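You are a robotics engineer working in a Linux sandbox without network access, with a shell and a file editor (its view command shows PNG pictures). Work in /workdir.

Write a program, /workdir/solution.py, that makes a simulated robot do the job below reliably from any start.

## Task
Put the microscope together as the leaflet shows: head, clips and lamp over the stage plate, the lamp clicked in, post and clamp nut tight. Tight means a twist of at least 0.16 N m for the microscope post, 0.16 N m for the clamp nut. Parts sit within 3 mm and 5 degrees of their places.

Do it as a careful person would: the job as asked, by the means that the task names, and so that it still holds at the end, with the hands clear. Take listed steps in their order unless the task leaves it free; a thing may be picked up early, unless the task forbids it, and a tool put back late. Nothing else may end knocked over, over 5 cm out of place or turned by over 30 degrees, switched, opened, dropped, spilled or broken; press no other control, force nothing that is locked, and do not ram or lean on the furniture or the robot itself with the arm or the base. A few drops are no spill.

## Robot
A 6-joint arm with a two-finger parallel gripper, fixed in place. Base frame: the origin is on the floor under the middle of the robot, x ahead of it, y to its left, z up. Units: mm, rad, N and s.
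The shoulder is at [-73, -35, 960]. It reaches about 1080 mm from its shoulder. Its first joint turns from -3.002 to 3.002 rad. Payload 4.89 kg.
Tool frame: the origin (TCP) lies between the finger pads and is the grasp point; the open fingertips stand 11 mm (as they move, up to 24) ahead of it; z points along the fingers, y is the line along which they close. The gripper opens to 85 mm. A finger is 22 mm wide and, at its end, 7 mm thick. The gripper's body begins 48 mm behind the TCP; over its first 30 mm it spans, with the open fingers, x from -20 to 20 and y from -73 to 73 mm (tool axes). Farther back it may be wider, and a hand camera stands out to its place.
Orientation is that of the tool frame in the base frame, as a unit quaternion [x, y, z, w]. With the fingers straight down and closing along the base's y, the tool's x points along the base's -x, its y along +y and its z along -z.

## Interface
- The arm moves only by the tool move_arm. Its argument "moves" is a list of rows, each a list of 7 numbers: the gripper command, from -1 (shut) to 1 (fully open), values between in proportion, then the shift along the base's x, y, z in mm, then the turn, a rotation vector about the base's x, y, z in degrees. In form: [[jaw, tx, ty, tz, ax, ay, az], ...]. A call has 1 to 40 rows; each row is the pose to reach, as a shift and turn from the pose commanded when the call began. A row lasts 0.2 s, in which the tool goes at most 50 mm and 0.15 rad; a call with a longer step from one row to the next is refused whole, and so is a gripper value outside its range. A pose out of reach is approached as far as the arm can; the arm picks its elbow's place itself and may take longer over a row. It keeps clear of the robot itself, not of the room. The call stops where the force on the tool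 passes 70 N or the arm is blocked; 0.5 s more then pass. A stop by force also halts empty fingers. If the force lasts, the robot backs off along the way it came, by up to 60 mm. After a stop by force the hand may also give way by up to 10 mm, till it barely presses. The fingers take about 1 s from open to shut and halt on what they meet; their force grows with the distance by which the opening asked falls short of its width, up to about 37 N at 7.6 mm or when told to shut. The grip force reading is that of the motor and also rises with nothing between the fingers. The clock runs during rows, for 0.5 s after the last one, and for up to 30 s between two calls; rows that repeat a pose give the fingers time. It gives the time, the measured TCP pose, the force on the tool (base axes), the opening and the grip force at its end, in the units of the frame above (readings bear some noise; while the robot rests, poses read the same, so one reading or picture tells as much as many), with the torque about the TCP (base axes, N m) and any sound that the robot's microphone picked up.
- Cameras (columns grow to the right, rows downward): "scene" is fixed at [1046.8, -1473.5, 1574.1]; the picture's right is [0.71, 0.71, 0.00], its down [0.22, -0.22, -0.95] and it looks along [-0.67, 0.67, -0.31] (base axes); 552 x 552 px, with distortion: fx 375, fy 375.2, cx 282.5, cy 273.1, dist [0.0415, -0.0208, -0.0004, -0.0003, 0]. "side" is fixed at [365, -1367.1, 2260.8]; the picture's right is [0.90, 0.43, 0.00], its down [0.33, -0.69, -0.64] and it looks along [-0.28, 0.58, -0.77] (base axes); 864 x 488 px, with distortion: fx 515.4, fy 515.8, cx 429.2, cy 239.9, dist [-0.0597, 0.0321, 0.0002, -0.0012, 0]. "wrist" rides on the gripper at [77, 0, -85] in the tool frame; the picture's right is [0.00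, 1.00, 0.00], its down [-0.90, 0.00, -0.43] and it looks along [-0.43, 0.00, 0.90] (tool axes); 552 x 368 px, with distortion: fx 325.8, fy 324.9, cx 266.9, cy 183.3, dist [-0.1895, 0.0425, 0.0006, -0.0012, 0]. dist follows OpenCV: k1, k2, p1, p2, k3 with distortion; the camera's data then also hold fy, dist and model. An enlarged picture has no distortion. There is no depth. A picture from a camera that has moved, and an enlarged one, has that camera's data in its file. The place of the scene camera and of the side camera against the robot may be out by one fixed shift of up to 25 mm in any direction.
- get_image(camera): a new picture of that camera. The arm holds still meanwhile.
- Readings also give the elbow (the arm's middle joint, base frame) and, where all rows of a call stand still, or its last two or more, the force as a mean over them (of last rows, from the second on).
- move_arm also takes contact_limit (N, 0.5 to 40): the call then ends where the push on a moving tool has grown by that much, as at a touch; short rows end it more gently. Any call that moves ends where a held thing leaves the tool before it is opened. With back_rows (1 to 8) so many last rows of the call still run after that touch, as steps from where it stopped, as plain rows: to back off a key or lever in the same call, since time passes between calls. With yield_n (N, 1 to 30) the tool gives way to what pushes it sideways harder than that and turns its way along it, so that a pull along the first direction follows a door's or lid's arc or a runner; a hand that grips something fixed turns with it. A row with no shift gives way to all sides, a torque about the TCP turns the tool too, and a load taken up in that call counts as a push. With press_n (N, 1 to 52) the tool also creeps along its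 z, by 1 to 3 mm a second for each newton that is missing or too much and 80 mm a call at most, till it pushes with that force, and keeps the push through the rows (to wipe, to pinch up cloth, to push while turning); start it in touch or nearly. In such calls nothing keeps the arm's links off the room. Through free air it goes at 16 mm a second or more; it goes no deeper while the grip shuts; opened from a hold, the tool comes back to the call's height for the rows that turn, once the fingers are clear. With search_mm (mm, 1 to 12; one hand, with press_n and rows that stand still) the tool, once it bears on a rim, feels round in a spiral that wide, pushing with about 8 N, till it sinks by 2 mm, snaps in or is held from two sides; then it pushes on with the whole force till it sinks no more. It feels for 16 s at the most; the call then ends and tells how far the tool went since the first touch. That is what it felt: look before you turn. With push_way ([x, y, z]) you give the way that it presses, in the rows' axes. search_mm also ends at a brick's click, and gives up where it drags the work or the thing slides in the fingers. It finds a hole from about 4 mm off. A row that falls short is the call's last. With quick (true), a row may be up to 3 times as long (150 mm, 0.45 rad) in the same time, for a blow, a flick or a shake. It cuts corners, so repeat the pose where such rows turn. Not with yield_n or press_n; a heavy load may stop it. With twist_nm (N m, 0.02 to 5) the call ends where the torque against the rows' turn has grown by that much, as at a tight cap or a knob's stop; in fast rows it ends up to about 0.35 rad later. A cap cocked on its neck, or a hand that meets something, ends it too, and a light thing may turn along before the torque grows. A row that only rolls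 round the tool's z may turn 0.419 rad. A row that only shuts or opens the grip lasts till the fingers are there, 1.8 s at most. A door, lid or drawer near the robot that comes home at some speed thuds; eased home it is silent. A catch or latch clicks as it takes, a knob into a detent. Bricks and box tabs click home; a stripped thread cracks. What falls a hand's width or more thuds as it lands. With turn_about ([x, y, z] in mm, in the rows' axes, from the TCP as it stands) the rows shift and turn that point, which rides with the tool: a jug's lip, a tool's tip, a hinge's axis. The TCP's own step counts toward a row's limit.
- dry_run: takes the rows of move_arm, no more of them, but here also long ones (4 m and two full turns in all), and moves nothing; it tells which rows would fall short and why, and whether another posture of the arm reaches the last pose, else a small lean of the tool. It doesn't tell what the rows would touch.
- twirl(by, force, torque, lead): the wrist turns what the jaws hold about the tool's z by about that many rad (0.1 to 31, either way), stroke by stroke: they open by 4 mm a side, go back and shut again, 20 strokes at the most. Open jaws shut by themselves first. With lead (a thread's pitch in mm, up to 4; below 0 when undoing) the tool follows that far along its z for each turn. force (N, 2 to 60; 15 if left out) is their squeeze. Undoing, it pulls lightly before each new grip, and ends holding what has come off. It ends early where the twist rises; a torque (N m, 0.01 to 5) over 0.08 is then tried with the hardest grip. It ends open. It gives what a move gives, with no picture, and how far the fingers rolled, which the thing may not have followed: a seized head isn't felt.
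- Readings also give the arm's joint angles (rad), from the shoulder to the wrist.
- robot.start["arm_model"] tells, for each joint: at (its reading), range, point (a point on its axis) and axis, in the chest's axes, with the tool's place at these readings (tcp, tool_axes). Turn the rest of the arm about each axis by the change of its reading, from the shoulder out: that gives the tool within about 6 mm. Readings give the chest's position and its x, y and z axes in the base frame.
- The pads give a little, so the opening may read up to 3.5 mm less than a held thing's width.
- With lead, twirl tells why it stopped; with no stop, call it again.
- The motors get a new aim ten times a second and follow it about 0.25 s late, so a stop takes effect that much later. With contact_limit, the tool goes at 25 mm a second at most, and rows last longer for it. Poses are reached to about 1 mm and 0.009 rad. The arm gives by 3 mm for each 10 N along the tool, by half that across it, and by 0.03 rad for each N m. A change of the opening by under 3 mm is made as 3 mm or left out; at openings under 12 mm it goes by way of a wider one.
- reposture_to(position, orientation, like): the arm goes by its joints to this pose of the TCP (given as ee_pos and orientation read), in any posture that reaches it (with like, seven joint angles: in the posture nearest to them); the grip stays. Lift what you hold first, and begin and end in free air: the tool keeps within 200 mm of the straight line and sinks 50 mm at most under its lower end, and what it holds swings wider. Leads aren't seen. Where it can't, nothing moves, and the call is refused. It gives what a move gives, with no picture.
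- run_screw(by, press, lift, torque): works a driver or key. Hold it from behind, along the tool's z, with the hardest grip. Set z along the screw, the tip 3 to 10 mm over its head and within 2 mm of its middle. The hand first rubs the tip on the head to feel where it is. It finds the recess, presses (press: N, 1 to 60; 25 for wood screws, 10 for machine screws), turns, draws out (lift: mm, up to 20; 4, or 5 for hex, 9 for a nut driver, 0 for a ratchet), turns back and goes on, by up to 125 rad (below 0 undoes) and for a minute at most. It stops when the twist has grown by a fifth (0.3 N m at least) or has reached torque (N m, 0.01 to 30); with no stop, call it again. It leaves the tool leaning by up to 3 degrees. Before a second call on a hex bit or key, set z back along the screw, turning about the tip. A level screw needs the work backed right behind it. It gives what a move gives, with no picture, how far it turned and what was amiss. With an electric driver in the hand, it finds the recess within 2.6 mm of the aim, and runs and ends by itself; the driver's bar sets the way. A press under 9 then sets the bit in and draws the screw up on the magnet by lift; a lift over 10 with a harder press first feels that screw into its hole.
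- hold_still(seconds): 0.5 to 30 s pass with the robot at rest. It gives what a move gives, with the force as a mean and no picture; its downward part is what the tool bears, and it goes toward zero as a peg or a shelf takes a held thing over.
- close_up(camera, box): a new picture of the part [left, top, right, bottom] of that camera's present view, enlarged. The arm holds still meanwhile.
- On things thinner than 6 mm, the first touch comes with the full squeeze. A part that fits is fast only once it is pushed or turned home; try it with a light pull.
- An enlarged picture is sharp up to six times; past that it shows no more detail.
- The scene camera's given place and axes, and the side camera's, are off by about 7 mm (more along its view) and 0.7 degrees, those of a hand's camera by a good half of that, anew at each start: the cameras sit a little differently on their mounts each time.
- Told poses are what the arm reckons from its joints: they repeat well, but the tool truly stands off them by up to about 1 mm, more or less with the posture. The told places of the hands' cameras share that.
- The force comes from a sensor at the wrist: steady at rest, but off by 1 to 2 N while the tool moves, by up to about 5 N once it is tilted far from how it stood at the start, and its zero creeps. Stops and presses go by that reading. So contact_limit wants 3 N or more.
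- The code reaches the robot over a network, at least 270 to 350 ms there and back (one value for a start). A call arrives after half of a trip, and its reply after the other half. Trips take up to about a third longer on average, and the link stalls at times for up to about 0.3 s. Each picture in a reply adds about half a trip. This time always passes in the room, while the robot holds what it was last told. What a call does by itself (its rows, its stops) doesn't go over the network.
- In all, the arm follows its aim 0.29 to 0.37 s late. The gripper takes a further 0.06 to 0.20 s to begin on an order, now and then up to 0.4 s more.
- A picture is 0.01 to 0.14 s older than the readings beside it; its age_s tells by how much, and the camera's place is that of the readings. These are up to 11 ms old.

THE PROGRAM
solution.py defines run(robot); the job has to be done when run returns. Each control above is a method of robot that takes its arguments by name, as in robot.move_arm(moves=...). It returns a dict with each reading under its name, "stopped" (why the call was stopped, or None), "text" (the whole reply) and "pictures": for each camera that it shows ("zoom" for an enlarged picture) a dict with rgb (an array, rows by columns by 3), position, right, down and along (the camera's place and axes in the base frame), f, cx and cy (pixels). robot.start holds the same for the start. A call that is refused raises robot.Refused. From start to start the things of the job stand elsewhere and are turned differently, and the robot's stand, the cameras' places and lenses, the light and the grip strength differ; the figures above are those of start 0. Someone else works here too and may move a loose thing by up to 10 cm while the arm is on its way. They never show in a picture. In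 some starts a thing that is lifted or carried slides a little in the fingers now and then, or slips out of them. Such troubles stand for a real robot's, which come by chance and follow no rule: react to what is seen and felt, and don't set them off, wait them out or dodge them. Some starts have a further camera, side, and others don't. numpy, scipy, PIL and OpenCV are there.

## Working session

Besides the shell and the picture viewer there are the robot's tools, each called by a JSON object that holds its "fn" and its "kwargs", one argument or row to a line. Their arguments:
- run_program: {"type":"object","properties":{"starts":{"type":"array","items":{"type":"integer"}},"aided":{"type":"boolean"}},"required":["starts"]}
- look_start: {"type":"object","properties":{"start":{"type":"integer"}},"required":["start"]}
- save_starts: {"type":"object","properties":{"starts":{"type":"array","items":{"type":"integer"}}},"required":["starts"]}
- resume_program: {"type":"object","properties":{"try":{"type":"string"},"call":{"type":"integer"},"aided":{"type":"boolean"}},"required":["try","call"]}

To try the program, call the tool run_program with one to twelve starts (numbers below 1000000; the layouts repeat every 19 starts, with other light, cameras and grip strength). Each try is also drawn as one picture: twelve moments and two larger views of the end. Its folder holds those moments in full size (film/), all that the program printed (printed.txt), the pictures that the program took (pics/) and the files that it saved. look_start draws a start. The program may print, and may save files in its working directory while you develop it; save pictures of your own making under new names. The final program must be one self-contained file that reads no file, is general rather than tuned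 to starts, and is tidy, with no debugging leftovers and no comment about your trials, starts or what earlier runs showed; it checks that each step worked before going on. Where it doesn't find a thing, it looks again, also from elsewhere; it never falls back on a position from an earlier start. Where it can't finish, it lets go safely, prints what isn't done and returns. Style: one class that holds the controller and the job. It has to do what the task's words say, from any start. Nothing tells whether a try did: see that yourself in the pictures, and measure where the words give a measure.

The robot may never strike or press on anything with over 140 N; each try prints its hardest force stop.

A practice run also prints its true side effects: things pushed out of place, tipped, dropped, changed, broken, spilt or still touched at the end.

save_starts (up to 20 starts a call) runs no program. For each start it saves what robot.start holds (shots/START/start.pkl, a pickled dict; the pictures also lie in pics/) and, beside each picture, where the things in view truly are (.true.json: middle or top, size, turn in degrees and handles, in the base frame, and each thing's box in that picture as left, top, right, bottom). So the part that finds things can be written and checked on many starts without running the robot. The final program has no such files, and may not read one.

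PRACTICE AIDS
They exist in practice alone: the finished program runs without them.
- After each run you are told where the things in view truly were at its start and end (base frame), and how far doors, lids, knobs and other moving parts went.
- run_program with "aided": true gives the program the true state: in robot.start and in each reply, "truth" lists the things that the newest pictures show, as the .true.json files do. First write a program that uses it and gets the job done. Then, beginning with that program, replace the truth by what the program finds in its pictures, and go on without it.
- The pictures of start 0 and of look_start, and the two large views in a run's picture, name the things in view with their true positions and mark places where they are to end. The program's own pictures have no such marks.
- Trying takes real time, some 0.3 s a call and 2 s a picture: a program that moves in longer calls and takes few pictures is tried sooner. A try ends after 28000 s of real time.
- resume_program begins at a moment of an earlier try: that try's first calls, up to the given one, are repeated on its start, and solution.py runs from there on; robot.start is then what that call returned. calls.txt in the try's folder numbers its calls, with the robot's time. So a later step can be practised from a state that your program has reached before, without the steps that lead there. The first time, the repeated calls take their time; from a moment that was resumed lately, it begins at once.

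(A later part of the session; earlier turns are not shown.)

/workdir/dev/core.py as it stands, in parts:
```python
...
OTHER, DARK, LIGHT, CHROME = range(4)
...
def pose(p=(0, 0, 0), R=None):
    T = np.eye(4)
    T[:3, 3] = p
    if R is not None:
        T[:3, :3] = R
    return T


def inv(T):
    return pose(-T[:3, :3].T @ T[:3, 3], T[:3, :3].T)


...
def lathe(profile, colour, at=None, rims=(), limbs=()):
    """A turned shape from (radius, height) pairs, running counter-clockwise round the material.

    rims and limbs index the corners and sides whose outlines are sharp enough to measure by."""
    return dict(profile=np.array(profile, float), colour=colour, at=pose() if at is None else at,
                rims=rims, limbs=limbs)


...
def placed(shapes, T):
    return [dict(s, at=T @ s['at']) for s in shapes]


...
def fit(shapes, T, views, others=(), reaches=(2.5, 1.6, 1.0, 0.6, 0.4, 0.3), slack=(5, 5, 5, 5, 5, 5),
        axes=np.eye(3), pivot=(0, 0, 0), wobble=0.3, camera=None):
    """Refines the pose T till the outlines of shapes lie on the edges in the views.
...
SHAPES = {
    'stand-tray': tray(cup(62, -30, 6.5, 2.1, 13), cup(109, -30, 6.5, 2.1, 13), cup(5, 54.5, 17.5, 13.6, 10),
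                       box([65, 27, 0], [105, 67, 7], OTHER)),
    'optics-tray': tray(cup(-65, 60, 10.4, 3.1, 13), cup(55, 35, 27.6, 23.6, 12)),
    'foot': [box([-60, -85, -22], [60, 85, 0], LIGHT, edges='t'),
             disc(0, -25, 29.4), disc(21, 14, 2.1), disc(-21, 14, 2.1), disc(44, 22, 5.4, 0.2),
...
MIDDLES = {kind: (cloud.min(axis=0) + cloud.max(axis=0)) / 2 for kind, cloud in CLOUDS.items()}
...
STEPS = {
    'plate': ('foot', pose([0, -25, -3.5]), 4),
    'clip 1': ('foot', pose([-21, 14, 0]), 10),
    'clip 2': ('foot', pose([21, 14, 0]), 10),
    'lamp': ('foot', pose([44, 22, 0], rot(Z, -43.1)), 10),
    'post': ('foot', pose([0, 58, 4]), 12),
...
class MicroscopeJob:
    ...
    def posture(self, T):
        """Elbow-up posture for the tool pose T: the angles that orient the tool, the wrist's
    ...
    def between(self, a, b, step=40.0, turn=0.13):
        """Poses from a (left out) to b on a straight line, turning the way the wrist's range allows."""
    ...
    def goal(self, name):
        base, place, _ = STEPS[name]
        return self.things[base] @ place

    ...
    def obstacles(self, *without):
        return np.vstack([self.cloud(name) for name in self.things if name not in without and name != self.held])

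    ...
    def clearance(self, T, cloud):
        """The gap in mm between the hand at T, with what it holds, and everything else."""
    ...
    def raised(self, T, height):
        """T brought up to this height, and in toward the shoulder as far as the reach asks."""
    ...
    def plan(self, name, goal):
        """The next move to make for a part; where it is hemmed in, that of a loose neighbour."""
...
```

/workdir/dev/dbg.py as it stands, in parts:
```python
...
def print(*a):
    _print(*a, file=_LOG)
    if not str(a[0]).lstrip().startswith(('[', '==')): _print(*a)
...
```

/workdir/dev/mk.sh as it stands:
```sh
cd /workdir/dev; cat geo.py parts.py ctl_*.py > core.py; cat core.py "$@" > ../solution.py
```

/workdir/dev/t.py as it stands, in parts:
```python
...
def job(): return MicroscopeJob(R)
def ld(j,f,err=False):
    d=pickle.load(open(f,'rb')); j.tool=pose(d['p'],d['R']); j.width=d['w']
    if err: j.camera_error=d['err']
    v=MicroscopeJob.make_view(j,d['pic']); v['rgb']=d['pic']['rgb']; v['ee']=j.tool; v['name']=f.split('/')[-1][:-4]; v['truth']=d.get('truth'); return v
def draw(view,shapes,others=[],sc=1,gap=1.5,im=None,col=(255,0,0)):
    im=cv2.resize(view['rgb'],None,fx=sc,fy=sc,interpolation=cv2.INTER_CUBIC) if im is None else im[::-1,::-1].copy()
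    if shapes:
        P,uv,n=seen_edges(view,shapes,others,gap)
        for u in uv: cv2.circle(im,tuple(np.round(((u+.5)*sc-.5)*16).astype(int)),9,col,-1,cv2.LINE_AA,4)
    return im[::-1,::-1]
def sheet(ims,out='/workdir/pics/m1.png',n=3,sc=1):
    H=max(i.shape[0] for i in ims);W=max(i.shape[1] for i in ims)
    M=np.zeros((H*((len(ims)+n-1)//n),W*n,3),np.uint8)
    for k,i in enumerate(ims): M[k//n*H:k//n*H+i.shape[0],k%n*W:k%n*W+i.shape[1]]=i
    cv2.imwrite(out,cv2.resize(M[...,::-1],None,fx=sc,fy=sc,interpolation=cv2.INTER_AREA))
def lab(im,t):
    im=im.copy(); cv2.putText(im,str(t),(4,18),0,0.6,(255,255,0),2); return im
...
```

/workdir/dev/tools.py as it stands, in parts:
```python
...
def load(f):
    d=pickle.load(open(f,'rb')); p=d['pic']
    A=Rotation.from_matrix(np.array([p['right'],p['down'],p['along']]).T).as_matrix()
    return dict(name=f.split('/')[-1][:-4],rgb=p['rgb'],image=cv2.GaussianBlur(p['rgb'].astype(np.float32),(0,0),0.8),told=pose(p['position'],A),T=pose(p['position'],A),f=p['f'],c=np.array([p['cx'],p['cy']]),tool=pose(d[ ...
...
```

```bash
cd /workdir/dev; cat /workdir/runs/021_start39/printed.txt | cut -c1-300| tail -30; for d in /workdir/runs/01[3-9]* /workdir/runs/02*; do echo "## $d"; grep -h "firm post\|twirl nut\|measure arm.*GOAL\|inspect arm\|turned arm\|torque asked" $d/log.txt | cut -c1-120 | grep -v "strokes: [67]$" ; done | grep -v "^   \[" | head -120
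```

```text
plate: the fingers did not close on it as they should
plate: the fingers did not close on it as they should
plate: the fingers did not close on it as they should
plate: the fingers did not close on it as they should
plate: there is no way to grip it
plate: there is no way to grip it
eyepiece 1: it has been moved
eyepiece 2: it slipped out of the fingers
eyepiece 2: there is no free way for the hand
eyepiece 2: there is no free way for the hand
eyepiece 2: there is no free way for the hand
eyepiece 2: there is no free way for the hand
eyepiece 2: there is no free way for the hand
eyepiece 2: there is no free way for the hand
eyepiece 2: there is no free way for the hand
Stopped: the eyepiece 2 could not be fitted. Not done: eyepiece 2.
## /workdir/runs/013_start2
## /workdir/runs/014_start1
## /workdir/runs/014_start11
## /workdir/runs/015_start1
## /workdir/runs/015_start19
## /workdir/runs/015_start28
[219] measure arm 0.72 GOAL [ 0.9  1.  -1. ] [ 0.3  0.  -0.1]
[235] twirl nut 6.48 [-1.1 -0.9 -0.1] [  0.9  -0.  139.5] F=[ 1.8 -0.2  0. ]
[236] twirl nut 4.58 [-1.5 -0.6  1.8] [  0.9   0.5 139.1] F=[ 1.5 -0.5  0.4]
[237] twirl nut 3.90 [-1.2 -1.1  2.5] [-1.   1.  25.4] F=[1.6 0.  0.1]
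[247] measure arm 0.68 GOAL [ 0.9  1.1 -0.2] [ 0.   0.2 -2.5]
## /workdir/runs/015_start35
## /workdir/runs/016_start28
## /workdir/runs/017_start28
[247] measure arm 0.68 GOAL [ 0.8  1.2 -0.1] [ 0.1  0.1 -2.5]
## /workdir/runs/018_start28
## /workdir/runs/019_start28
[247] measure arm 0.68 GOAL [ 0.7  1.2 -0. ] [ 0.   0.2 -2.5]
[254] turned arm 0.00 [ 1.   1.1 -0.5] [-0.4  0.6 -0.4] F=[1.  3.5 0.7]
[261] measure arm 0.71 GOAL [ 0.6  1.  -0.7] [-0.3  0.5 -0.2]
[272] twirl nut -0.83 [-0.9 -0.8 -0.2] [ 0.2 -0.1  2.6] F=[1.9 0.7 0.6]
[278] measure arm 0.31 GOAL [0.6 0.4 1.6] [-0.4  0.4 -0.5]
## /workdir/runs/020_start28
## /workdir/runs/021_start38
[213] firm post -0.11 [-0.4 -0.4  3.5] [-0.2  0.  12.3] F=[-0.1  0.1 -0.4]
[269] measure arm 0.72 GOAL [2.8 0.8 0. ] [1.2 0.4 0.7]
[290] twirl nut 4.91 [ 0.1 -3.3  2.4] [ -1.3   0.5 139.9] F=[ 0.3  0.  -0.6]
[291] twirl nut 1.82 [ 0.2 -3.3  5.5] [ -0.3  -0.7 139.7] F=[0.1 0.1 0.6]
[292] twirl nut 0.82 [ 0.2 -3.3  6.5] [ 0.3 -0.7 64.5] F=[0.1 0.1 0.1]
[306] inspect arm 0.25 GOAL [ 2.8  0.5 -0.2] [0.5 1.2 1. ]
[398] measure arm 0.74 GOAL [ 0.5  0.3 -0.5] [-0.1  0.3  9.3]
[405] turned arm 0.00 [ 0.5 -0.  -0.1] [0.  0.3 0.7] F=[-2.  -2.7  0.1]
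[412] measure arm 0.72 GOAL [ 0.5 -0.2 -0.4] [-0.   0.5  0.5]
[429] twirl nut -0.38 [-0.3 -0.3  0.1] [ 0.8 -0.3  6.7] F=[-0.5  0.5  0.8]
[443] inspect arm 0.33 GOAL [ 0.2 -0.1  0.8] [0.2 1.5 1.3]
[447] measure arm 0.69 GOAL [ 0.8  0.1 -0.3] [-0.3  0.2  5.2]
[454] turned arm 0.00 [ 0.8 -0.1 -0.4] [-0.2  0.3  0.6] F=[-0.3  0.9  2.9]
[461] measure arm 0.73 GOAL [ 0.7  0.1 -0.5] [-0.1  0.4  0.6]
[472] twirl nut -0.02 [ 0.1 -0.2 -0.2] [0.6 0.1 1.4] F=[ 0.5 -0.2  0.1]
[486] inspect arm 0.73 GOAL [ 0.6  0.2 -0.3] [ 0.   0.4 -0.2]
[534] inspect arm 0.72 GOAL [ 0.6  0.3 -0.3] [-0.   0.3 -0.2]
[544] measure arm 0.70 GOAL [ 0.7  0.1 -0.1] [ 0.   0.3 -0.3]
[570] inspect arm 0.70 GOAL [ 0.4  0.2 -0.5] [ 0.   0.3 -0. ]
[630] inspect arm 0.72 GOAL [0.5 0.1 0.1] [ 0.3  0.6 -0.3]
## /workdir/runs/021_start39
[245] firm post 0.13 [-0.1 -0.3  4. ] [-0.1 -0.3 19.7] F=[ 2.6  0.2 -0.4]
[299] measure arm 0.74 GOAL [ 0.1  0.5 -0.2] [1.  0.6 0.2]
[315] twirl nut 3.11 [-0.6 -0.9  3.8] [  0.3   1.4 158.9] F=[ 0.4  0.1 -0.5]
[316] twirl nut 0.80 [-0.2 -0.8  6.1] [ -0.4   0.4 158.3] F=[ 0.9  0.3 -0.3]
[317] twirl nut 0.29 [-0.1 -1.5  6.6] [-0.6  0.  63.2] F=[ 0.8  0.4 -0.2]
[331] inspect arm 0.35 GOAL [0.2 0.7 0.2] [0.8 1.7 0.5]
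[367] measure arm 0.71 GOAL [0.4 0.8 0.2] [0.  0.6 4.2]
[374] turned arm 0.00 [0.6 0.6 0.2] [-0.2  0.7  0.4] F=[0.6 0.9 0.2]
[381] measure arm 0.73 GOAL [0.4 0.6 0.1] [-0.1  0.6  0.3]
[392] twirl nut 0.02 [ 0.  -0.6 -0.1] [0.2 0.5 4.6] F=[ 0.8  0.9 -0.1]
[406] inspect arm 0.76 GOAL [ 0.6  0.4 -0.6] [-0.2  0.5 -0.7]
[424] measure arm 0.72 GOAL [0.5 0.6 0.2] [ 0.1  0.6 -0.6]
[450] inspect arm 0.72 GOAL [ 0.5  0.7 -0.6] [ 0.2  0.8 -0.7]
[517] inspect arm 0.70 GOAL [ 0.2  0.7 -0.3] [ 0.4  1.1 -0.8]
## /workdir/runs/021_start43
## /workdir/runs/021_start47
## /workdir/runs/021_start53
## /workdir/runs/021_start54
[272] firm post 0.10 [-0.2  0.3  5.1] [ 0.1  0.  19.7] F=[0.3 0.4 0. ]
[349] measure arm 0.71 GOAL [ 0.7  0.5 -0.1] [ 0.9 -0.1 -0.6]
[357] inspect arm 0.74 GOAL [ 0.3  0.7 -0.1] [ 1.   0.1 -0.5]
[383] twirl nut 5.12 [-0.7  0.1  2.5] [  0.6  -0.3 139.6] F=[0.5 0.6 0.3]
[384] twirl nut 2.62 [-0.7 -0.4  5. ] [  0.4   1.1 139.7] F=[-0.1  0.6 -0.1]
[385] twirl nut 1.91 [-0.6 -0.4  5.7] [-0.6  0.8 59. ] F=[0.  0.9 0. ]
[399] inspect arm 0.26 GOAL [ 0.3  1.  -0.2] [ 0.5  1.1 -0.8]grep: /workdir/runs/013_start2/log.txt: No such file or directory
grep: /workdir/runs/014_start1/log.txt: No such file or directory
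grep: /workdir/runs/014_start11/log.txt: No such file or directory
```

```bash
cd /workdir/dev; sed -n 378,390p /workdir/runs/021_start54/calls.txt | cut -c1-200; cat > r6.py <<'EOF'


def run(robot):
    def show(t):
        r = robot.get_image(camera='scene')
        print(t, [(x['name'], x['centre'], x.get('turn', x.get('turn_deg'))) for x in r['truth'] if any(k in x['name'] for k in ('arm', 'nut', 'post', 'ring', 'foot'))])
        return r
    r = show('start')
    print(r['truth'][0])
    for k in range(7):
        r = robot.twirl(by=1.2, force=20, torque=0.21, lead=1.25)
        print('twirl', r['text'].replace('\n', ' | ')[:700])
        show(k)
        if 'torque asked' in r['text']:
            break
EOF
sh mk.sh dbg.py r6.py
```

```text
378 986.8 s close_up
379 987.2 s close_up
380 989.9 s move_arm
381 991.7 s move_arm
382 993.3 s move_arm
383 1061.7 s twirl
384 1126.9 s twirl
385 1164.5 s twirl
386 1166.6 s move_arm
387 1168.6 s move_arm
388 1172.5 s move_arm
389 1172.9 s close_up
390 1177.8 s move_arm
```

{"fn": "resume_program", "kwargs": {
  "try": "021_start54",
  "call": 384,
  "aided": true
}}

```text
start 54: the program ran to its end; ended at 1222 s after 11 calls; force stops 0; side effects: none; picture: runs/022_start54/film.png
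truly, at the start (base frame, mm): round stage plate middle [620.0, 495.0, 754.0], turned -90.0 degrees; stage clip middle [534.0, 518.0, 758.0], turned -73.0 degrees; stage clip middle [526.0, 472.0, 758.0], turned -90.0 degrees; stop ring middle [560.0, 575.0, 750.0], turned -90.0 degrees; focus arm middle [580.0, 660.0, 764.0], turned -90.0 degrees; microscope head middle [599.0, 42.0, 797.0], turned -100.0 degrees; eyepiece middle [535.0, 195.0, 766.0], turned -100.0 degrees; eyepiece middle [505.0, 41.0, 766.0], turned -12.0 degrees; spot lamp middle [647.0, 107.0, 753.0], turned -106.0 degrees; microscope post middle [630.0, 575.0, 811.0], turned -90.0 degrees; clamp nut middle [503.0, 575.0, 753.0], turned -90.0 degrees; microscope foot middle [595.0, 340.0, 759.0], turned -90.0 degrees; blue parts tray middle [575.0, 102.0, 748.0], turned -100.0 degrees
truly, at the end (base frame, mm): round stage plate middle [569.0, 334.0, 762.0], turned -62.0 degrees; stage clip middle [589.0, 313.0, 763.0], turned -90.0 degrees; stage clip middle [589.0, 355.0, 763.0], turned -89.0 degrees; stop ring middle [652.0, 334.0, 842.0], turned -115.0 degrees; focus arm middle [605.0, 334.0, 868.0], turned -90.0 degrees; microscope head middle [518.0, 111.0, 797.0], turned 91.0 degrees; eyepiece middle [535.0, 195.0, 766.0], turned -100.0 degrees; eyepiece middle [505.0, 41.0, 766.0], turned -12.0 degrees; spot lamp middle [608.0, 297.0, 788.0], turned -90.0 degrees; microscope post middle [652.0, 334.0, 833.0], turned -110.0 degrees; clamp nut middle [652.0, 334.0, 897.0], turned 146.0 degrees; microscope foot middle [594.0, 334.0, 759.0], turned -90.0 degrees; microscope leaflet middle [874.0, 288.0, 873.0], turned -108.0 degrees; blue parts tray middle [575.0, 102.0, 748.0],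 turned -100.0 degrees; blue parts tray middle [575.0, 580.0, 748.0], turned -90.0 degrees; brown mailer front wall middle [694.0, 370.0, 561.0], turned to 0.0 degrees (shut 90.0, open 0.0)
truly, parts that move: brown mailer front wall turns from 90 (shut) to 0 (open) degrees: 0 at the start, 0 to 0 on the way, 0 at the end; brown mailer right front ear turns from 90 (shut) to 0 (open) degrees: -0 at the start, -0 to -0 on the way, -0 at the end; brown mailer right inner wall turns from 90 (shut) to 0 (open) degrees: 0 at the start, 0 to 0 on the way, 0 at the end
.0, 0.0], [0.0, 0.0, 1.0]] | fingers rolled: 1.204 | strokes: 2
1 [('stop ring', [652.0, 334.0, 842.0], None), ('focus arm', [605.0, 333.0, 867.0], None), ('microscope post', [652.0, 334.0, 833.0], None), ('clamp nut', [652.0, 334.0, 898.0], None), ('microscope foot', [594.0, 334.0, 759.0], None)]
twirl time_s: 1182.2 | ee_pos: [651.5, 333.8, 915.6] | orientation: [0.751, 0.66, 0.011, -0.005] | contact_force: [-0.1, 0.7, -0.3] | mean force: [-0.26, 0.83, -0.31] | wrist_torque: [-0.07, -0.01, -0.01] | gripper_width: 44.4 | grasp_force: 0.0 | joint angles: [0.309, 0.517, 0.0, 1.513, 2.046, 1.553, 2.009] | elbow: [258.0, 70.0, 1330.1] | chest position: [0.1, 0.1, 960.1] | chest axes: [[1.0, 0.0, 0.0], [0.0, 1.0, 0.0], [0.0, 0.0, 1.0]] | fingers rolled: 1.204 | strokes: 2
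2 [('stop ring', [652.0, 334.0, 842.0], None), ('focus arm', [605.0, 334.0, 868.0], None), ('microscope post', [652.0, 334.0, 833.0], None), ('clamp nut', [652.0, 334.0, 897.0], None), ('microscope foot', [594.0, 334.0, 759.0], None)]
twirl time_s: 1197.9 | ee_pos: [651.3, 333.8, 915.6] | orientation: [0.794, 0.608, 0.011, -0.001] | contact_force: [0.2, 0.8, -0.6] | mean force: [0.11, 0.85, -0.46] | wrist_torque: [-0.09, 0.03, -0.03] | gripper_width: 44.4 | grasp_force: 0.1 | joint angles: [0.312, 0.515, 0.0, 1.518, 2.053, 1.56, 2.147] | elbow: [257.0, 71.0, 1330.1] | chest position: [0.1, 0.1, 960.1] | chest axes: [[1.0, 0.0, 0.0], [0.0, 1.0, 0.0], [0.0, 0.0, 1.0]] | fingers rolled: 1.204 | strokes: 2
3 [('stop ring', [652.0, 334.0, 842.0], None), ('focus arm', [605.0, 334.0, 868.0], None), ('microscope post', [652.0, 334.0, 833.0], None), ('clamp nut', [652.0, 334.0, 897.0], None), ('microscope foot', [594.0, 334.0, 759.0], None)]
twirl time_s: 1221.4 | ee_pos: [651.2, 333.8, 915.8] | orientation: [0.8, 0.6, 0.012, -0.003] | contact_force: [-0.3, 0.8, -0.3] | mean force: [-0.14, 0.93, -0.45] | wrist_torque: [-0.1, -0.04, -0.01] | gripper_width: 44.4 | grasp_force: 0.1 | joint angles: [0.311, 0.513, 0.0, 1.518, 2.053, 1.557, 2.166] | elbow: [257.1, 70.2, 1329.8] | chest position: [0.1, 0.1, 960.1] | chest axes: [[1.0, 0.0, 0.0], [0.0, 1.0, 0.0], [0.0, 0.0, 1.0]] | fingers rolled: 0.541 | strokes: 3 | stopped: the twist at the wrist rose to the torque asked for
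4 [('stop ring', [652.0, 334.0, 842.0], None), ('focus arm', [605.0, 334.0, 868.0], None), ('microscope post', [652.0, 334.0, 833.0], None), ('clamp nut', [652.0, 334.0, 897.0], None), ('microscope foot', [594.0, 334.0, 759.0], None)]
```

```bash
cd /workdir/dev; head -c 900 /workdir/runs/022_start54/log.txt; cat > r6.py <<'EOF'


def run(robot):
    def show(t):
        r = robot.get_image(camera='scene')
        print(t, [(x['name'][-5:], x['centre'], [v for k, v in x.items() if 'yaw' in k or 'turn' in k]) for x in r['truth'] if any(k in x['name'] for k in ('arm', 'nut', 'post', 'ring'))])
        return r
    for k in range(1):
        r = robot.twirl(by=31, force=20, torque=0.21, lead=1.25)
        print('twirl', r['ee_pos'], r['text'].split('\n')[-3:])
        show(k)
        if 'torque asked' in r['text']:
            break
EOF
sh mk.sh dbg.py r6.py
```

```text
start [('stop ring', [652.0, 334.0, 842.0], None), ('focus arm', [605.0, 333.0, 867.0], None), ('microscope post', [652.0, 334.0, 833.0], None), ('clamp nut', [652.0, 334.0, 898.0], None), ('microscope foot', [594.0, 334.0, 759.0], None)]
{'name': 'round stage plate', 'centre': [569.0, 334.0, 762.0], 'size': [58.0, 58.0, 7.0], 'yaw': -62.0, 'tilt': 0, 'foot_top_z': [758.0, 766.0]}
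twirl time_s: 1150.0 | ee_pos: [651.8, 334.0, 915.4] | orientation: [0.652, 0.758, 0.002, -0.01] | contact_force: [0.0, 0.8, 0.2] | mean force: [-0.17, 0.65, 0.14] | wrist_torque: [-0.11, 0.0, -0.02] | gripper_width: 44.4 | grasp_force: 0.2 | joint angles: [0.309, 0.525, 0.0, 1.492, 2.011, 1.552, 1.73] | elbow: [261.0, 71.0, 1327.8] | chest position: [0.1, 0.1, 960.1] | chest axes: [[1.0, 0.0, 0.0], [0.0, 1.0, 0.0], [0.0, 0.0, 1.0]] | fingers rolled: 1.204 | strokes: 2
0 [('stop ring', [652.0, 334.0, 842.0], No
```

{"fn": "resume_program", "kwargs": {
  "try": "021_start54",
  "call": 384,
  "aided": true
}}

```text
start 54: the program ran to its end; ended at 1165 s after 2 calls; force stops 0; side effects: none; picture: runs/023_start54/film.png
truly, at the start (base frame, mm): round stage plate middle [620.0, 495.0, 754.0], turned -90.0 degrees; stage clip middle [534.0, 518.0, 758.0], turned -73.0 degrees; stage clip middle [526.0, 472.0, 758.0], turned -90.0 degrees; stop ring middle [560.0, 575.0, 750.0], turned -90.0 degrees; focus arm middle [580.0, 660.0, 764.0], turned -90.0 degrees; microscope head middle [599.0, 42.0, 797.0], turned -100.0 degrees; eyepiece middle [535.0, 195.0, 766.0], turned -100.0 degrees; eyepiece middle [505.0, 41.0, 766.0], turned -12.0 degrees; spot lamp middle [647.0, 107.0, 753.0], turned -106.0 degrees; microscope post middle [630.0, 575.0, 811.0], turned -90.0 degrees; clamp nut middle [503.0, 575.0, 753.0], turned -90.0 degrees; microscope foot middle [595.0, 340.0, 759.0], turned -90.0 degrees; blue parts tray middle [575.0, 102.0, 748.0], turned -100.0 degrees
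truly, at the end (base frame, mm): round stage plate middle [569.0, 334.0, 762.0], turned -62.0 degrees; stage clip middle [589.0, 313.0, 763.0], turned -90.0 degrees; stage clip middle [589.0, 355.0, 763.0], turned -89.0 degrees; stop ring middle [652.0, 334.0, 842.0], turned -106.0 degrees; focus arm middle [606.0, 327.0, 868.0], turned -81.0 degrees; microscope head middle [518.0, 111.0, 797.0], turned 91.0 degrees; eyepiece middle [535.0, 195.0, 766.0], turned -100.0 degrees; eyepiece middle [505.0, 41.0, 766.0], turned -12.0 degrees; spot lamp middle [608.0, 297.0, 788.0], turned -90.0 degrees; microscope post middle [652.0, 334.0, 833.0], turned -102.0 degrees; clamp nut middle [652.0, 334.0, 897.0], turned 142.0 degrees; microscope foot middle [594.0, 334.0, 759.0], turned -90.0 degrees; microscope leaflet middle [874.0, 288.0, 873.0], turned -108.0 degrees; blue parts tray middle [575.0, 102.0, 748.0], turned -100.0 degrees; blue parts tray middle [575.0, 580.0, 748.0], turned -90.0 degrees; brown mailer front wall middle [694.0, 370.0, 561.0], turned to 0.0 degrees (shut 90.0, open 0.0)
truly, parts that move: brown mailer front wall turns from 90 (shut) to 0 (open) degrees: 0 at the start, 0 to 0 on the way, 0 at the end
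twirl [651.5, 334.4, 914.9] ['fingers rolled: 5.288', 'strokes: 4', 'stopped: the twist at the wrist rose to the torque asked for']
0 [(' ring', [652.0, 334.0, 842.0], [-106.0]), ('s arm', [606.0, 327.0, 868.0], [-81.0]), (' post', [652.0, 334.0, 833.0], [-102.0]), ('p nut', [652.0, 334.0, 897.0], [142.0])]
```

```bash
cd /workdir/dev; cat > r6.py <<'EOF'


def run(robot):
    def show(t):
        r = robot.get_image(camera='scene')
        print(t, [(x['name'][-5:], x['centre'][2], x['yaw']) for x in r['truth'] if any(k in x['name'] for k in ('arm', 'nut', 'post', 'ring'))])
        return r
    show('start')
    for by in (2.6, 2.0, 0.6, 31):
        r = robot.twirl(by=by, force=20, torque=0.21, lead=1.25)
        print('twirl', r['time_s'], r['ee_pos'], r['joint angles'][-1], r['text'].split('\n')[-3:])
        show(by)
        if 'torque asked' in r['text']:
            break
EOF
sh mk.sh dbg.py r6.py; grep -A3 "twirl" /workdir/runs/022_start54/log.txt | grep -o "joint angles: [^|]*\|fingers.*"
```

```text
joint angles: [0.309, 0.525, 0.0, 1.492, 2.011, 1.552, 1.73] 
fingers rolled: 1.204 | strokes: 2
joint angles: [0.309, 0.52, 0.0, 1.503, 2.03, 1.552, 1.864] 
fingers rolled: 1.204 | strokes: 2
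joint angles: [0.309, 0.517, 0.0, 1.513, 2.046, 1.553, 2.009] 
fingers rolled: 1.204 | strokes: 2
joint angles: [0.312, 0.515, 0.0, 1.518, 2.053, 1.56, 2.147] 
fingers rolled: 1.204 | strokes: 2
joint angles: [0.311, 0.513, 0.0, 1.518, 2.053, 1.557, 2.166] 
fingers rolled: 0.541 | strokes: 3 | stopped: the twist at the wrist rose to the torque asked for
```

{"fn": "resume_program", "kwargs": {
  "try": "021_start54",
  "call": 384,
  "aided": true
}}

```text
start 54: the program ran to its end; ended at 1209 s after 9 calls; force stops 0; side effects: none; picture: runs/024_start54/film.png
truly, at the start (base frame, mm): round stage plate middle [620.0, 495.0, 754.0], turned -90.0 degrees; stage clip middle [534.0, 518.0, 758.0], turned -73.0 degrees; stage clip middle [526.0, 472.0, 758.0], turned -90.0 degrees; stop ring middle [560.0, 575.0, 750.0], turned -90.0 degrees; focus arm middle [580.0, 660.0, 764.0], turned -90.0 degrees; microscope head middle [599.0, 42.0, 797.0], turned -100.0 degrees; eyepiece middle [535.0, 195.0, 766.0], turned -100.0 degrees; eyepiece middle [505.0, 41.0, 766.0], turned -12.0 degrees; spot lamp middle [647.0, 107.0, 753.0], turned -106.0 degrees; microscope post middle [630.0, 575.0, 811.0], turned -90.0 degrees; clamp nut middle [503.0, 575.0, 753.0], turned -90.0 degrees; microscope foot middle [595.0, 340.0, 759.0], turned -90.0 degrees; blue parts tray middle [575.0, 102.0, 748.0], turned -100.0 degrees
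truly, at the end (base frame, mm): round stage plate middle [569.0, 334.0, 762.0], turned -62.0 degrees; stage clip middle [589.0, 313.0, 763.0], turned -90.0 degrees; stage clip middle [589.0, 355.0, 763.0], turned -89.0 degrees; stop ring middle [652.0, 334.0, 842.0], turned -115.0 degrees; focus arm middle [605.0, 334.0, 868.0], turned -90.0 degrees; microscope head middle [518.0, 111.0, 797.0], turned 91.0 degrees; eyepiece middle [535.0, 195.0, 766.0], turned -100.0 degrees; eyepiece middle [505.0, 41.0, 766.0], turned -12.0 degrees; spot lamp middle [608.0, 297.0, 788.0], turned -90.0 degrees; microscope post middle [652.0, 334.0, 833.0], turned -110.0 degrees; clamp nut middle [652.0, 334.0, 897.0], turned 146.0 degrees; microscope foot middle [594.0, 334.0, 759.0], turned -90.0 degrees; microscope leaflet middle [874.0, 288.0, 873.0], turned -108.0 degrees; blue parts tray middle [575.0, 102.0, 748.0], turned -100.0 degrees; blue parts tray middle [575.0, 580.0, 748.0], turned -90.0 degrees; brown mailer front wall middle [694.0, 370.0, 561.0], turned to 0.0 degrees (shut 90.0, open 0.0)
truly, parts that move: brown mailer front wall turns from 90 (shut) to 0 (open) degrees: 0 at the start, 0 to 0 on the way, 0 at the end
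start [(' ring', 842.0, -114.0), ('s arm', 867.0, -89.0), (' post', 833.0, -110.0), ('p nut', 898.0, 122.0)]
twirl 1152.5 [651.6, 333.9, 915.1] 2.096 ['chest axes: [[1.0, 0.0, 0.0], [0.0, 1.0, 0.0], [0.0, 0.0, 1.0]]', 'fingers rolled: 2.601', 'strokes: 3']
2.6 [(' ring', 842.0, -114.0), ('s arm', 867.0, -89.0), (' post', 833.0, -110.0), ('p nut', 898.0, -27.0)]
twirl 1177.3 [651.4, 334.1, 915.3] 1.983 ['chest axes: [[1.0, 0.0, 0.0], [0.0, 1.0, 0.0], [0.0, 0.0, 1.0]]', 'fingers rolled: 2.007', 'strokes: 3']
2.0 [(' ring', 842.0, -115.0), ('s arm', 868.0, -90.0), (' post', 833.0, -110.0), ('p nut', 897.0, -141.0)]
twirl 1184.3 [651.6, 334.1, 915.2] 2.58 ['chest axes: [[1.0, 0.0, 0.0], [0.0, 1.0, 0.0], [0.0, 0.0, 1.0]]', 'fingers rolled: 0.593', 'strokes: 1']
0.6 [(' ring', 842.0, -115.0), ('s arm', 868.0, -90.0), (' post', 833.0, -110.0), ('p nut', 897.0, -175.0)]
twirl 1208.1 [651.4, 334.2, 915.8] -0.937 ['fingers rolled: 0.489', 'strokes: 2', 'stopped: the twist at the wrist rose to the torque asked for']
31 [(' ring', 842.0, -115.0), ('s arm', 868.0, -90.0), (' post', 833.0, -110.0), ('p nut', 897.0, 146.0)]
```

```bash
cd /workdir/dev; cat > r6.py <<'EOF'


def run(robot):
    def show(t):
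        r = robot.get_image(camera='scene')
        print(t, [(x['name'][-5:], x['yaw']) for x in r['truth'] if any(k in x['name'] for k in ('arm', 'nut', 'post', 'ring'))])
        return r
    r = robot.twirl(by=31, force=8, torque=0.05, lead=1.25)
    print('twirl', r['time_s'], r['ee_pos'], r['joint angles'][-1], r['text'].split('\n')[-3:])
    show('')
    r = robot.move_arm(moves=[[-1, 0, 0, 0, 0, 0, 0]] * 2)
    print(r['wrist_torque'], r['gripper_width'], r['grasp_force'])
    for k in range(12):
        r = robot.move_arm(moves=[[-1, 0, 0, 0, 0, 0, -1.25 * i] for i in (1, 2, 3, 4, 4, 4)])
        show(f"{np.degrees(r['joint angles'][-1]):.1f} {r['wrist_torque'][2]}")
EOF
sh mk.sh dbg.py r6.py
```

```text
(no output)
```

{"fn": "resume_program", "kwargs": {
  "try": "021_start54",
  "call": 384,
  "aided": true
}}

```text
start 54: the program ran to its end; ended at 1200 s after 27 calls; force stops 0; side effects: ms knob is still touched; picture: runs/025_start54/film.png
truly, at the start (base frame, mm): round stage plate middle [620.0, 495.0, 754.0], turned -90.0 degrees; stage clip middle [534.0, 518.0, 758.0], turned -73.0 degrees; stage clip middle [526.0, 472.0, 758.0], turned -90.0 degrees; stop ring middle [560.0, 575.0, 750.0], turned -90.0 degrees; focus arm middle [580.0, 660.0, 764.0], turned -90.0 degrees; microscope head middle [599.0, 42.0, 797.0], turned -100.0 degrees; eyepiece middle [535.0, 195.0, 766.0], turned -100.0 degrees; eyepiece middle [505.0, 41.0, 766.0], turned -12.0 degrees; spot lamp middle [647.0, 107.0, 753.0], turned -106.0 degrees; microscope post middle [630.0, 575.0, 811.0], turned -90.0 degrees; clamp nut middle [503.0, 575.0, 753.0], turned -90.0 degrees; microscope foot middle [595.0, 340.0, 759.0], turned -90.0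 degrees; blue parts tray middle [575.0, 102.0, 748.0], turned -100.0 degrees
truly, at the end (base frame, mm): round stage plate middle [569.0, 334.0, 762.0], turned -62.0 degrees; stage clip middle [589.0, 313.0, 763.0], turned -90.0 degrees; stage clip middle [589.0, 355.0, 763.0], turned -89.0 degrees; stop ring middle [652.0, 334.0, 842.0], turned -115.0 degrees; focus arm middle [605.0, 334.0, 868.0], turned -90.0 degrees; microscope head middle [518.0, 111.0, 797.0], turned 91.0 degrees; eyepiece middle [535.0, 195.0, 766.0], turned -100.0 degrees; eyepiece middle [505.0, 41.0, 766.0], turned -12.0 degrees; spot lamp middle [608.0, 297.0, 788.0], turned -90.0 degrees; microscope post middle [652.0, 334.0, 833.0], turned -110.0 degrees; clamp nut middle [652.0, 334.0, 897.0], turned 129.0 degrees; microscope foot middle [594.0, 334.0, 759.0], turned -91.0 degrees; microscope leaflet middle [874.0, 288.0, 873.0], turned -108.0 degrees; blue parts tray middle [575.0, 102.0, 748.0], turned -100.0 degrees; blue parts tray middle [575.0, 580.0, 748.0], turned -90.0 degrees; brown mailer front wall middle [694.0, 370.0, 561.0], turned to 0.0 degrees (shut 90.0, open 0.0)
truly, parts that move: brown mailer front wall turns from 90 (shut) to 0 (open) degrees: 0 at the start, 0 to 0 on the way, 0 at the end
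twirl 1164.7 [651.7, 334.0, 915.1] 0.963 ['fingers rolled: 5.288', 'strokes: 4', 'stopped: the twist at the wrist rose to the torque asked for']
 [(' ring', -114.0), ('s arm', -90.0), (' post', -110.0), ('p nut', 158.0)]
60.0 0.09 [(' ring', -114.0), ('s arm', -90.0), (' post', -110.0), ('p nut', 153.0)]
65.0 0.15 [(' ring', -114.0), ('s arm', -90.0), (' post', -110.0), ('p nut', 148.0)]
70.0 0.23 [(' ring', -114.0), ('s arm', -90.0), (' post', -110.0), ('p nut', 143.0)]
74.8 0.31 [(' ring', -114.0), ('s arm', -90.0), (' post', -110.0), ('p nut', 139.0)]
79.7 0.38 [(' ring', -114.0), ('s arm', -90.0), (' post', -110.0), ('p nut', 134.0)]
84.5 0.43 [(' ring', -114.0), ('s arm', -90.0), (' post', -110.0), ('p nut', 131.0)]
89.9 0.36 [(' ring', -115.0), ('s arm', -90.0), (' post', -110.0), ('p nut', 130.0)]
94.8 0.3 [(' ring', -115.0), ('s arm', -90.0), (' post', -110.0), ('p nut', 130.0)]
100.0 0.25 [(' ring', -115.0), ('s arm', -90.0), (' post', -110.0), ('p nut', 130.0)]
105.0 0.18 [(' ring', -115.0), ('s arm', -90.0), (' post', -110.0), ('p nut', 129.0)]
110.3 0.15 [(' ring', -115.0), ('s arm', -90.0), (' post', -110.0), ('p nut', 129.0)]
114.8 0.38 [(' ring', -115.0), ('s arm', -90.0), (' post', -110.0), ('p nut', 129.0)]
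```

```bash
cd /workdir/dev; cat > a25.py <<'EOF'
from t import *
import core
j=job()
def pairs(run):
    L=open(f'/workdir/runs/{run}/log.txt').read().split('\n')
    for l in L:
        if 'measure plate' in l and 'GOAL' in l:
            n=int(l[1:l.index(']')])
            fs=[f for k in (n-2,n) for f in glob.glob(f'/workdir/runs/{run}/v{k:03d}*.pkl')]
            if len(fs)==2: yield fs
ims=[]
for run in ('021_start47','021_start53','021_start43','021_start38','021_start39','021_start54','015_start28','015_start19'):
    for fs in list(pairs(run))[:1]:
        D=pickle.load(open(fs[0],'rb')); vs=[ld(j,f,True) for f in fs]
        F=D['things']['foot']; G=F@STEPS['plate'][1]
        for v in vs:
            ims.append(lab(draw(v,placed(SHAPES['plate'],G)+placed(SHAPES['foot'],F),v['hand'],gap=4),run[-7:]+v['name']))
sheet(ims[:6],n=3)
EOF
python a25.py
```

```text
(no output)
```

View /workdir/pics/m1.png

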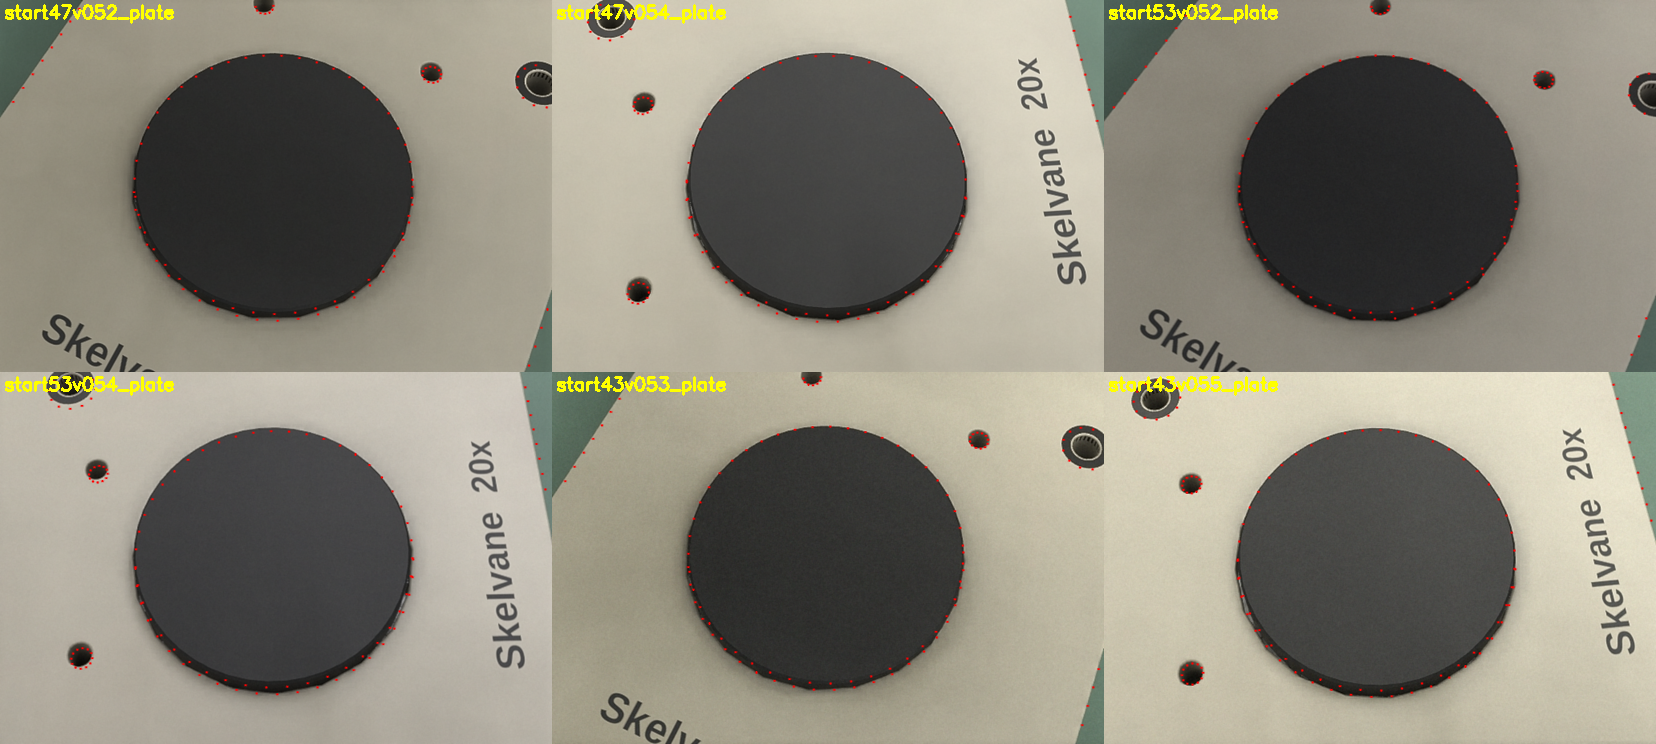

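```bash
cd /workdir/dev; cat > a26.py <<'EOF'
from t import *
import core
exec(open('a25.py').read().split('ims=[]')[0])
data=[]
for run in ('021_start47','021_start53','021_start43','021_start38','021_start39','021_start54','015_start28','015_start19'):
    for fs in list(pairs(run))[:2]:
        D=pickle.load(open(fs[0],'rb')); vs=[ld(j,f,True) for f in fs]
        data.append((run,D['things']['foot'],vs))
for r,z in ((29,6.5),(29,7),(28.7,7),(28.4,7),(28.7,7.4)):
  for anchor in (0,1):
    S=[lathe([(0,0),(28.3,0),(29,.7),(29,z-.3),(r,z),(0,z)],DARK,rims=[2,4])]
    out=[]
    for run,F,vs in data:
        G=F@STEPS['plate'][1]; wob=0.3
        if anchor:
            sh=fit(SHAPES['foot'],F,vs,placed(S,G),reaches=(2,1,.6,.4),slack=[.01]*6,wobble=1.5)[3]
            vs=[dict(v,T=pose(d)@v['T']) for v,d in zip(vs,sh)]; wob=0.05
        T,s=fit(S,G,vs,placed(SHAPES['foot'],F),(1.2,.7,.4,.3),(5,5,4,5,5,10),pivot=MIDDLES['plate'],wobble=wob)[:2]
        D=inv(G)@T
        out.append([s,*D[:3,3],np.degrees(np.arccos(min(1,D[2,2])))])
    out=np.array(out); print(r,z,anchor,'mean',out.mean(0),'sd',out.std(0),'max',np.abs(out).max(0))
EOF
python a26.py
```

```text
29 6.5 0 mean [ 0.74 -0.07 -0.1   0.89  1.79] sd [0.04 0.28 0.26 0.56 1.14] max [0.82 0.45 0.65 1.66 3.52]
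29 6.5 1 mean [ 0.76  0.3  -0.04  0.47  1.46] sd [0.05 0.22 0.17 0.2  0.84] max [0.82 0.48 0.3  0.78 2.47]
29 7 0 mean [ 0.76 -0.02  0.01  0.2   1.76] sd [0.06 0.32 0.26 0.63 0.99] max [0.84 0.49 0.42 1.06 3.45]
29 7 1 mean [ 0.76  0.3  -0.03 -0.03  1.45] sd [0.05 0.23 0.2  0.2  0.81] max [0.81 0.49 0.32 0.49 2.42]
28.7 7 0 mean [ 0.83  0.09 -0.04  0.94  1.32] sd [0.02 0.42 0.27 0.25 0.23] max [0.86 0.6  0.52 1.59 1.73]
28.7 7 1 mean [ 0.81  0.27 -0.14  0.52  1.15] sd [0.03 0.28 0.23 0.22 0.12] max [0.86 0.59 0.44 0.88 1.37]
28.4 7 0 mean [ 0.78 -0.   -0.18  1.8   0.72] sd [0.04 0.43 0.3  0.44 0.42] max [0.83 0.78 0.65 2.41 1.33]
28.4 7 1 mean [ 0.75  0.08 -0.17  1.03  0.82] sd [0.04 0.28 0.28 0.25 0.36] max [0.85 0.48 0.63 1.44 1.58]
28.7 7.4 0 mean [ 0.83  0.08 -0.03  0.54  1.34] sd [0.02 0.42 0.28 0.27 0.23] max [0.85 0.61 0.52 1.25 1.74]
28.7 7.4 1 mean [ 0.8   0.27 -0.13  0.13  1.13] sd [0.03 0.28 0.23 0.23 0.12] max [0.86 0.58 0.45 0.48 1.38]
```

```bash
cd /workdir/dev; sed -n '/^== \[521\]/,$p' /workdir/runs/021_start39/log.txt | cut -c1-150 | head -40; ls /workdir/runs/021_start39 | tail -12
```

```text
== [521] t=1460 eyepiece 2
[525] measure eyepiece 2 0.93 [-0.6 -0.2 -0. ] [0.1 0.1 0.2] at [391.1 400.6 768. ] tilt 0
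[529] measure head 0.69 GOAL [ 0.2  0.7 -0.5] [ 0.3 -0.4 -0.7]
[529] plan eyepiece 2 goal cost 1.3 lean (8 18) w 29 held 20.0 play 6 6
[532] before eyepiece 2 0.86 [ 0.1 -0.1  1.1] [-0.  -0.  -7.1] at [391.2 400.6 769. ] tilt 0
[533] down eyepiece 2 0.00 [-0.1  0.1 -0.1] [-0.4  0.1  0.2] F=[ 0.5  0.2 -0.5]
[535] shut eyepiece 2 0.91 [-0.4  0.4 -0.1] [ 0.1 -0.   0.2] w=28.5
   [537] w=0.0 F=[ 0.6 -0.1 -0.5] heard: thud, thud | stopped in row 8: the held thing left the tool; the commanded pose is now the measured one
eyepiece 2: it slipped out of the fingers
[544] search eyepiece 2 none
[550] search eyepiece 2 0.28  at [276.4 533.2 757.8] tilt 93
[554] measure eyepiece 2 0.71 [1.2 7.4 1. ] [ 7.1 -5.6  0.5] at [276.2 531.9 762.4] tilt 100
[558] foot foot 0.97 [-0.1 -0.   0. ] [-0.1  0.3  0. ] at [250.1 660.6 759.2] tilt 0
[562] measure head 0.76 GOAL [-0.2  0.5 -0.5] [ 0.1 -0.2 -0.9]
[562] plan eyepiece 2 floor cost 5.1 lean (40 60) w 29 held 7.5 play 6 6
[565] before eyepiece 2 0.91 [ 0.8 -0.2  1.7] [-1.8 -0.1 90.2] at [277.5 530.7 762.4] tilt 99
[566] down eyepiece 2 0.00 [ 0.   0.5 -0.6] [-0.1  0.2 -0.1] F=[0.1 1.  0. ]
[568] shut eyepiece 2 0.93 [ 0.5  0.  -0.6] [ 0.  -0.   1.1] w=28.5
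eyepiece 2: there is no free way for the hand
[578] measure eyepiece 2 0.78 [ 0.6  0.1 -0.4] [-0.6  0.3  0.1] at [275.9 532.8 763.4] tilt 100
[582] foot foot 0.96 [-0.1 -0.1  0. ] [-0.1  0.3 -0.1] at [250.  660.6 759.2] tilt 0
[586] measure head 0.77 GOAL [-0.1  0.2 -0.5] [-0.1 -0.2 -1. ]
[586] plan eyepiece 2 floor cost 4.5 lean (40 60) w 29 held 11.0 play 6 6
[589] before eyepiece 2 0.91 [-0.6 -0.4  1.3] [-0.3  0.5  0.2] at [276.7 531.9 762.7] tilt 99
[590] down eyepiece 2 0.00 [-0.3 -0.6  0.3] [0.2 0.  0.1] F=[0.2 1.3 0.3]
[592] shut eyepiece 2 0.94 [ 0.8  0.4 -0.2] [-0.2 -0.1 -0.4] w=28.5
eyepiece 2: there is no free way for the hand
[602] measure eyepiece 2 0.72 [-0.2  1.  -0.8] [ 1.5 -1.2 -0.2] at [275.4 533.5 762.4] tilt 101
[606] foot foot 0.98 [ 0.  -0.2  0. ] [-0.1  0.3  0. ] at [250.  660.4 759.2] tilt 0
[610] measure head 0.76 GOAL [-0.4  0.4 -0.3] [-0.1 -0.1 -0.9]
[610] plan eyepiece 2 floor cost 5.0 lean (41 60) w 29 held 8.0 play 6 6
[613] before eyepiece 2 0.91 [ 0.1 -0.6  1.6] [-1.2  1.6 -0.1] at [276.5 532.2 762.8] tilt 99
[614] down eyepiece 2 0.00 [-0.1 -0.5  0.6] [-0.   0.2 -0.3] F=[0.3 0.8 0.8]
[616] shut eyepiece 2 0.93 [ 1.   0.2 -0.6] [-0.1  0.3 -0.2] w=28.5
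eyepiece 2: there is no free way for the hand
[626] measure eyepiece 2 0.71 [-0.3  0.7 -0.4] [ 1.4 -0.5 -0.2] at [275.2 533.9 762.6] tilt 101
[630] foot foot 0.96 [ 0.1  0.  -0. ] [-0.1  0.3  0. ] at [250.2 660.6 759.2] tilt 0
[634] measure head 0.77 GOAL [-0.1  0.3 -0.2] [ 0.1 -0.2 -0.7]
[634] plan eyepiece 2 floor cost 4.9 lean (41 60) w 29 held 8.5 play 6 6
[637] before eyepiece 2 0.91 [-0.1 -0.4  1.7] [-1.1  1.6  0.2] at [276.2 532.5 762.8] tilt 99
v680_eyepiece2.pkl
v682_eyepiece2.pkl
v685_eyepiece2.pkl
v688_eyepiece2.pkl
v696_eyepiece2.pkl
v698_eyepiece2.pkl
v700_eyepiece2.pkl
v702_eyepiece2.pkl
v704_eyepiece2.pkl
v706_eyepiece2.pkl
v709_eyepiece2.pkl
v712_eyepiece2.pkl
```

```bash
cd /workdir/dev; cat > a27.py <<'EOF'
from t import *
j=job()
D=pickle.load(open('/workdir/runs/021_start39/v562_eyepiece2.pkl','rb'))
j.things=dict(D['things']); j.done=D['done']; j.floor=D['floor']; j.tool=pose(D['p'],D['R'])
n='eyepiece 2'
m=j.plan(n,j.goal(n)); print(m['aim'],m['cost'],m['lean'])
take=m['take']@m['G']; put=m['put']@m['G']; print(take,put,sep='\n')
j.held=n; j.grasp=inv(m['G']); j.width=28.5; j.tool=pose(18*Z)@take; goal=pose(20*Z)@put
cloud=j.obstacles()[::3]
print(j.posture(j.tool)[0],j.posture(goal)[0],j.clearance(j.tool,cloud),j.clearance(goal,cloud))
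for rise in (None,0,25,50,80,110,150,200):
    stops=[j.tool,goal]
    if rise is not None: stops[1:1]=[j.raised(T,max(j.tool[2,3],goal[2,3])+rise) for T in stops]
    mid=stops[len(stops)//2-1:][:2]
    W=mid[:1]+j.between(*mid,20)
    print(rise,np.array([j.clearance(T,cloud) for T in W]).round(), min(j.posture(T)[2] for T in W))
EOF
python a27.py
```

```text
floor 5.082376571046772 60.0
[[  0.44  -0.82  -0.36 286.87]
 [ -0.63  -0.57   0.53 516.5 ]
 [ -0.64  -0.    -0.77 781.19]
 [  0.     0.     0.     1.  ]]
[[  0.5   -0.     0.87  14.61]
 [ -0.    -1.    -0.   821.3 ]
 [  0.87   0.    -0.5  781.49]
 [  0.     0.     0.     1.  ]]
[ 0.62 -0.01  0.88 -1.55] [ 1.72  0.24  2.6  -1.29] 12.081203668768193 19.999997359697204
None [12.  8.  1.  0.  0.  0.  0.  0.  0.  0.  0.  0.  0.  0.  0.  6.  0.  0.  8. 14. 17. 20.] 56.55216200181337
0 [14.  9.  3.  0.  0.  0.  0.  0.  0.  0.  0.  0.  0.  0.  0.  6.  0.  0.  8. 14. 17. 20.] 56.55216200181337
25 [30. 30. 28. 13.  0.  0.  0.  0.  0.  0.  0.  0.  0. 17. 18. 22. 21. 22. 26. 30. 30. 30.] 56.57674764983335
50 [30. 30. 30. 14.  0.  0.  0.  0.  0.  0.  0.  0.  0. 19. 30. 30. 30. 30. 30. 30. 30. 30.] 55.77115668976057
80 [30. 30. 14.  9.  0.  0.  0.  0.  0.  0.  0. 11. 23. 30. 30. 30. 30. 30. 30. 30. 30. 30.] 53.71254714458496
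110 [30. 29. 14.  7.  0.  0.  0.  0.  0.  0.  1. 15. 30. 30. 30. 30. 30. 30. 30. 30. 30. 30.] 50.47215334282441
150 [30. 30. 18.  7.  1.  0.  0.  0.  0.  0.  4. 18. 30. 30. 30. 30. 30. 30. 30. 30. 30. 30.] 44.34005224608177
200 [30. 30. 30. 30. 30. 21.  7.  1.  1.  6. 15. 27. 30. 30. 30. 30. 30. 30. 30. 30. 30. 30.] 33.835468823653855
```

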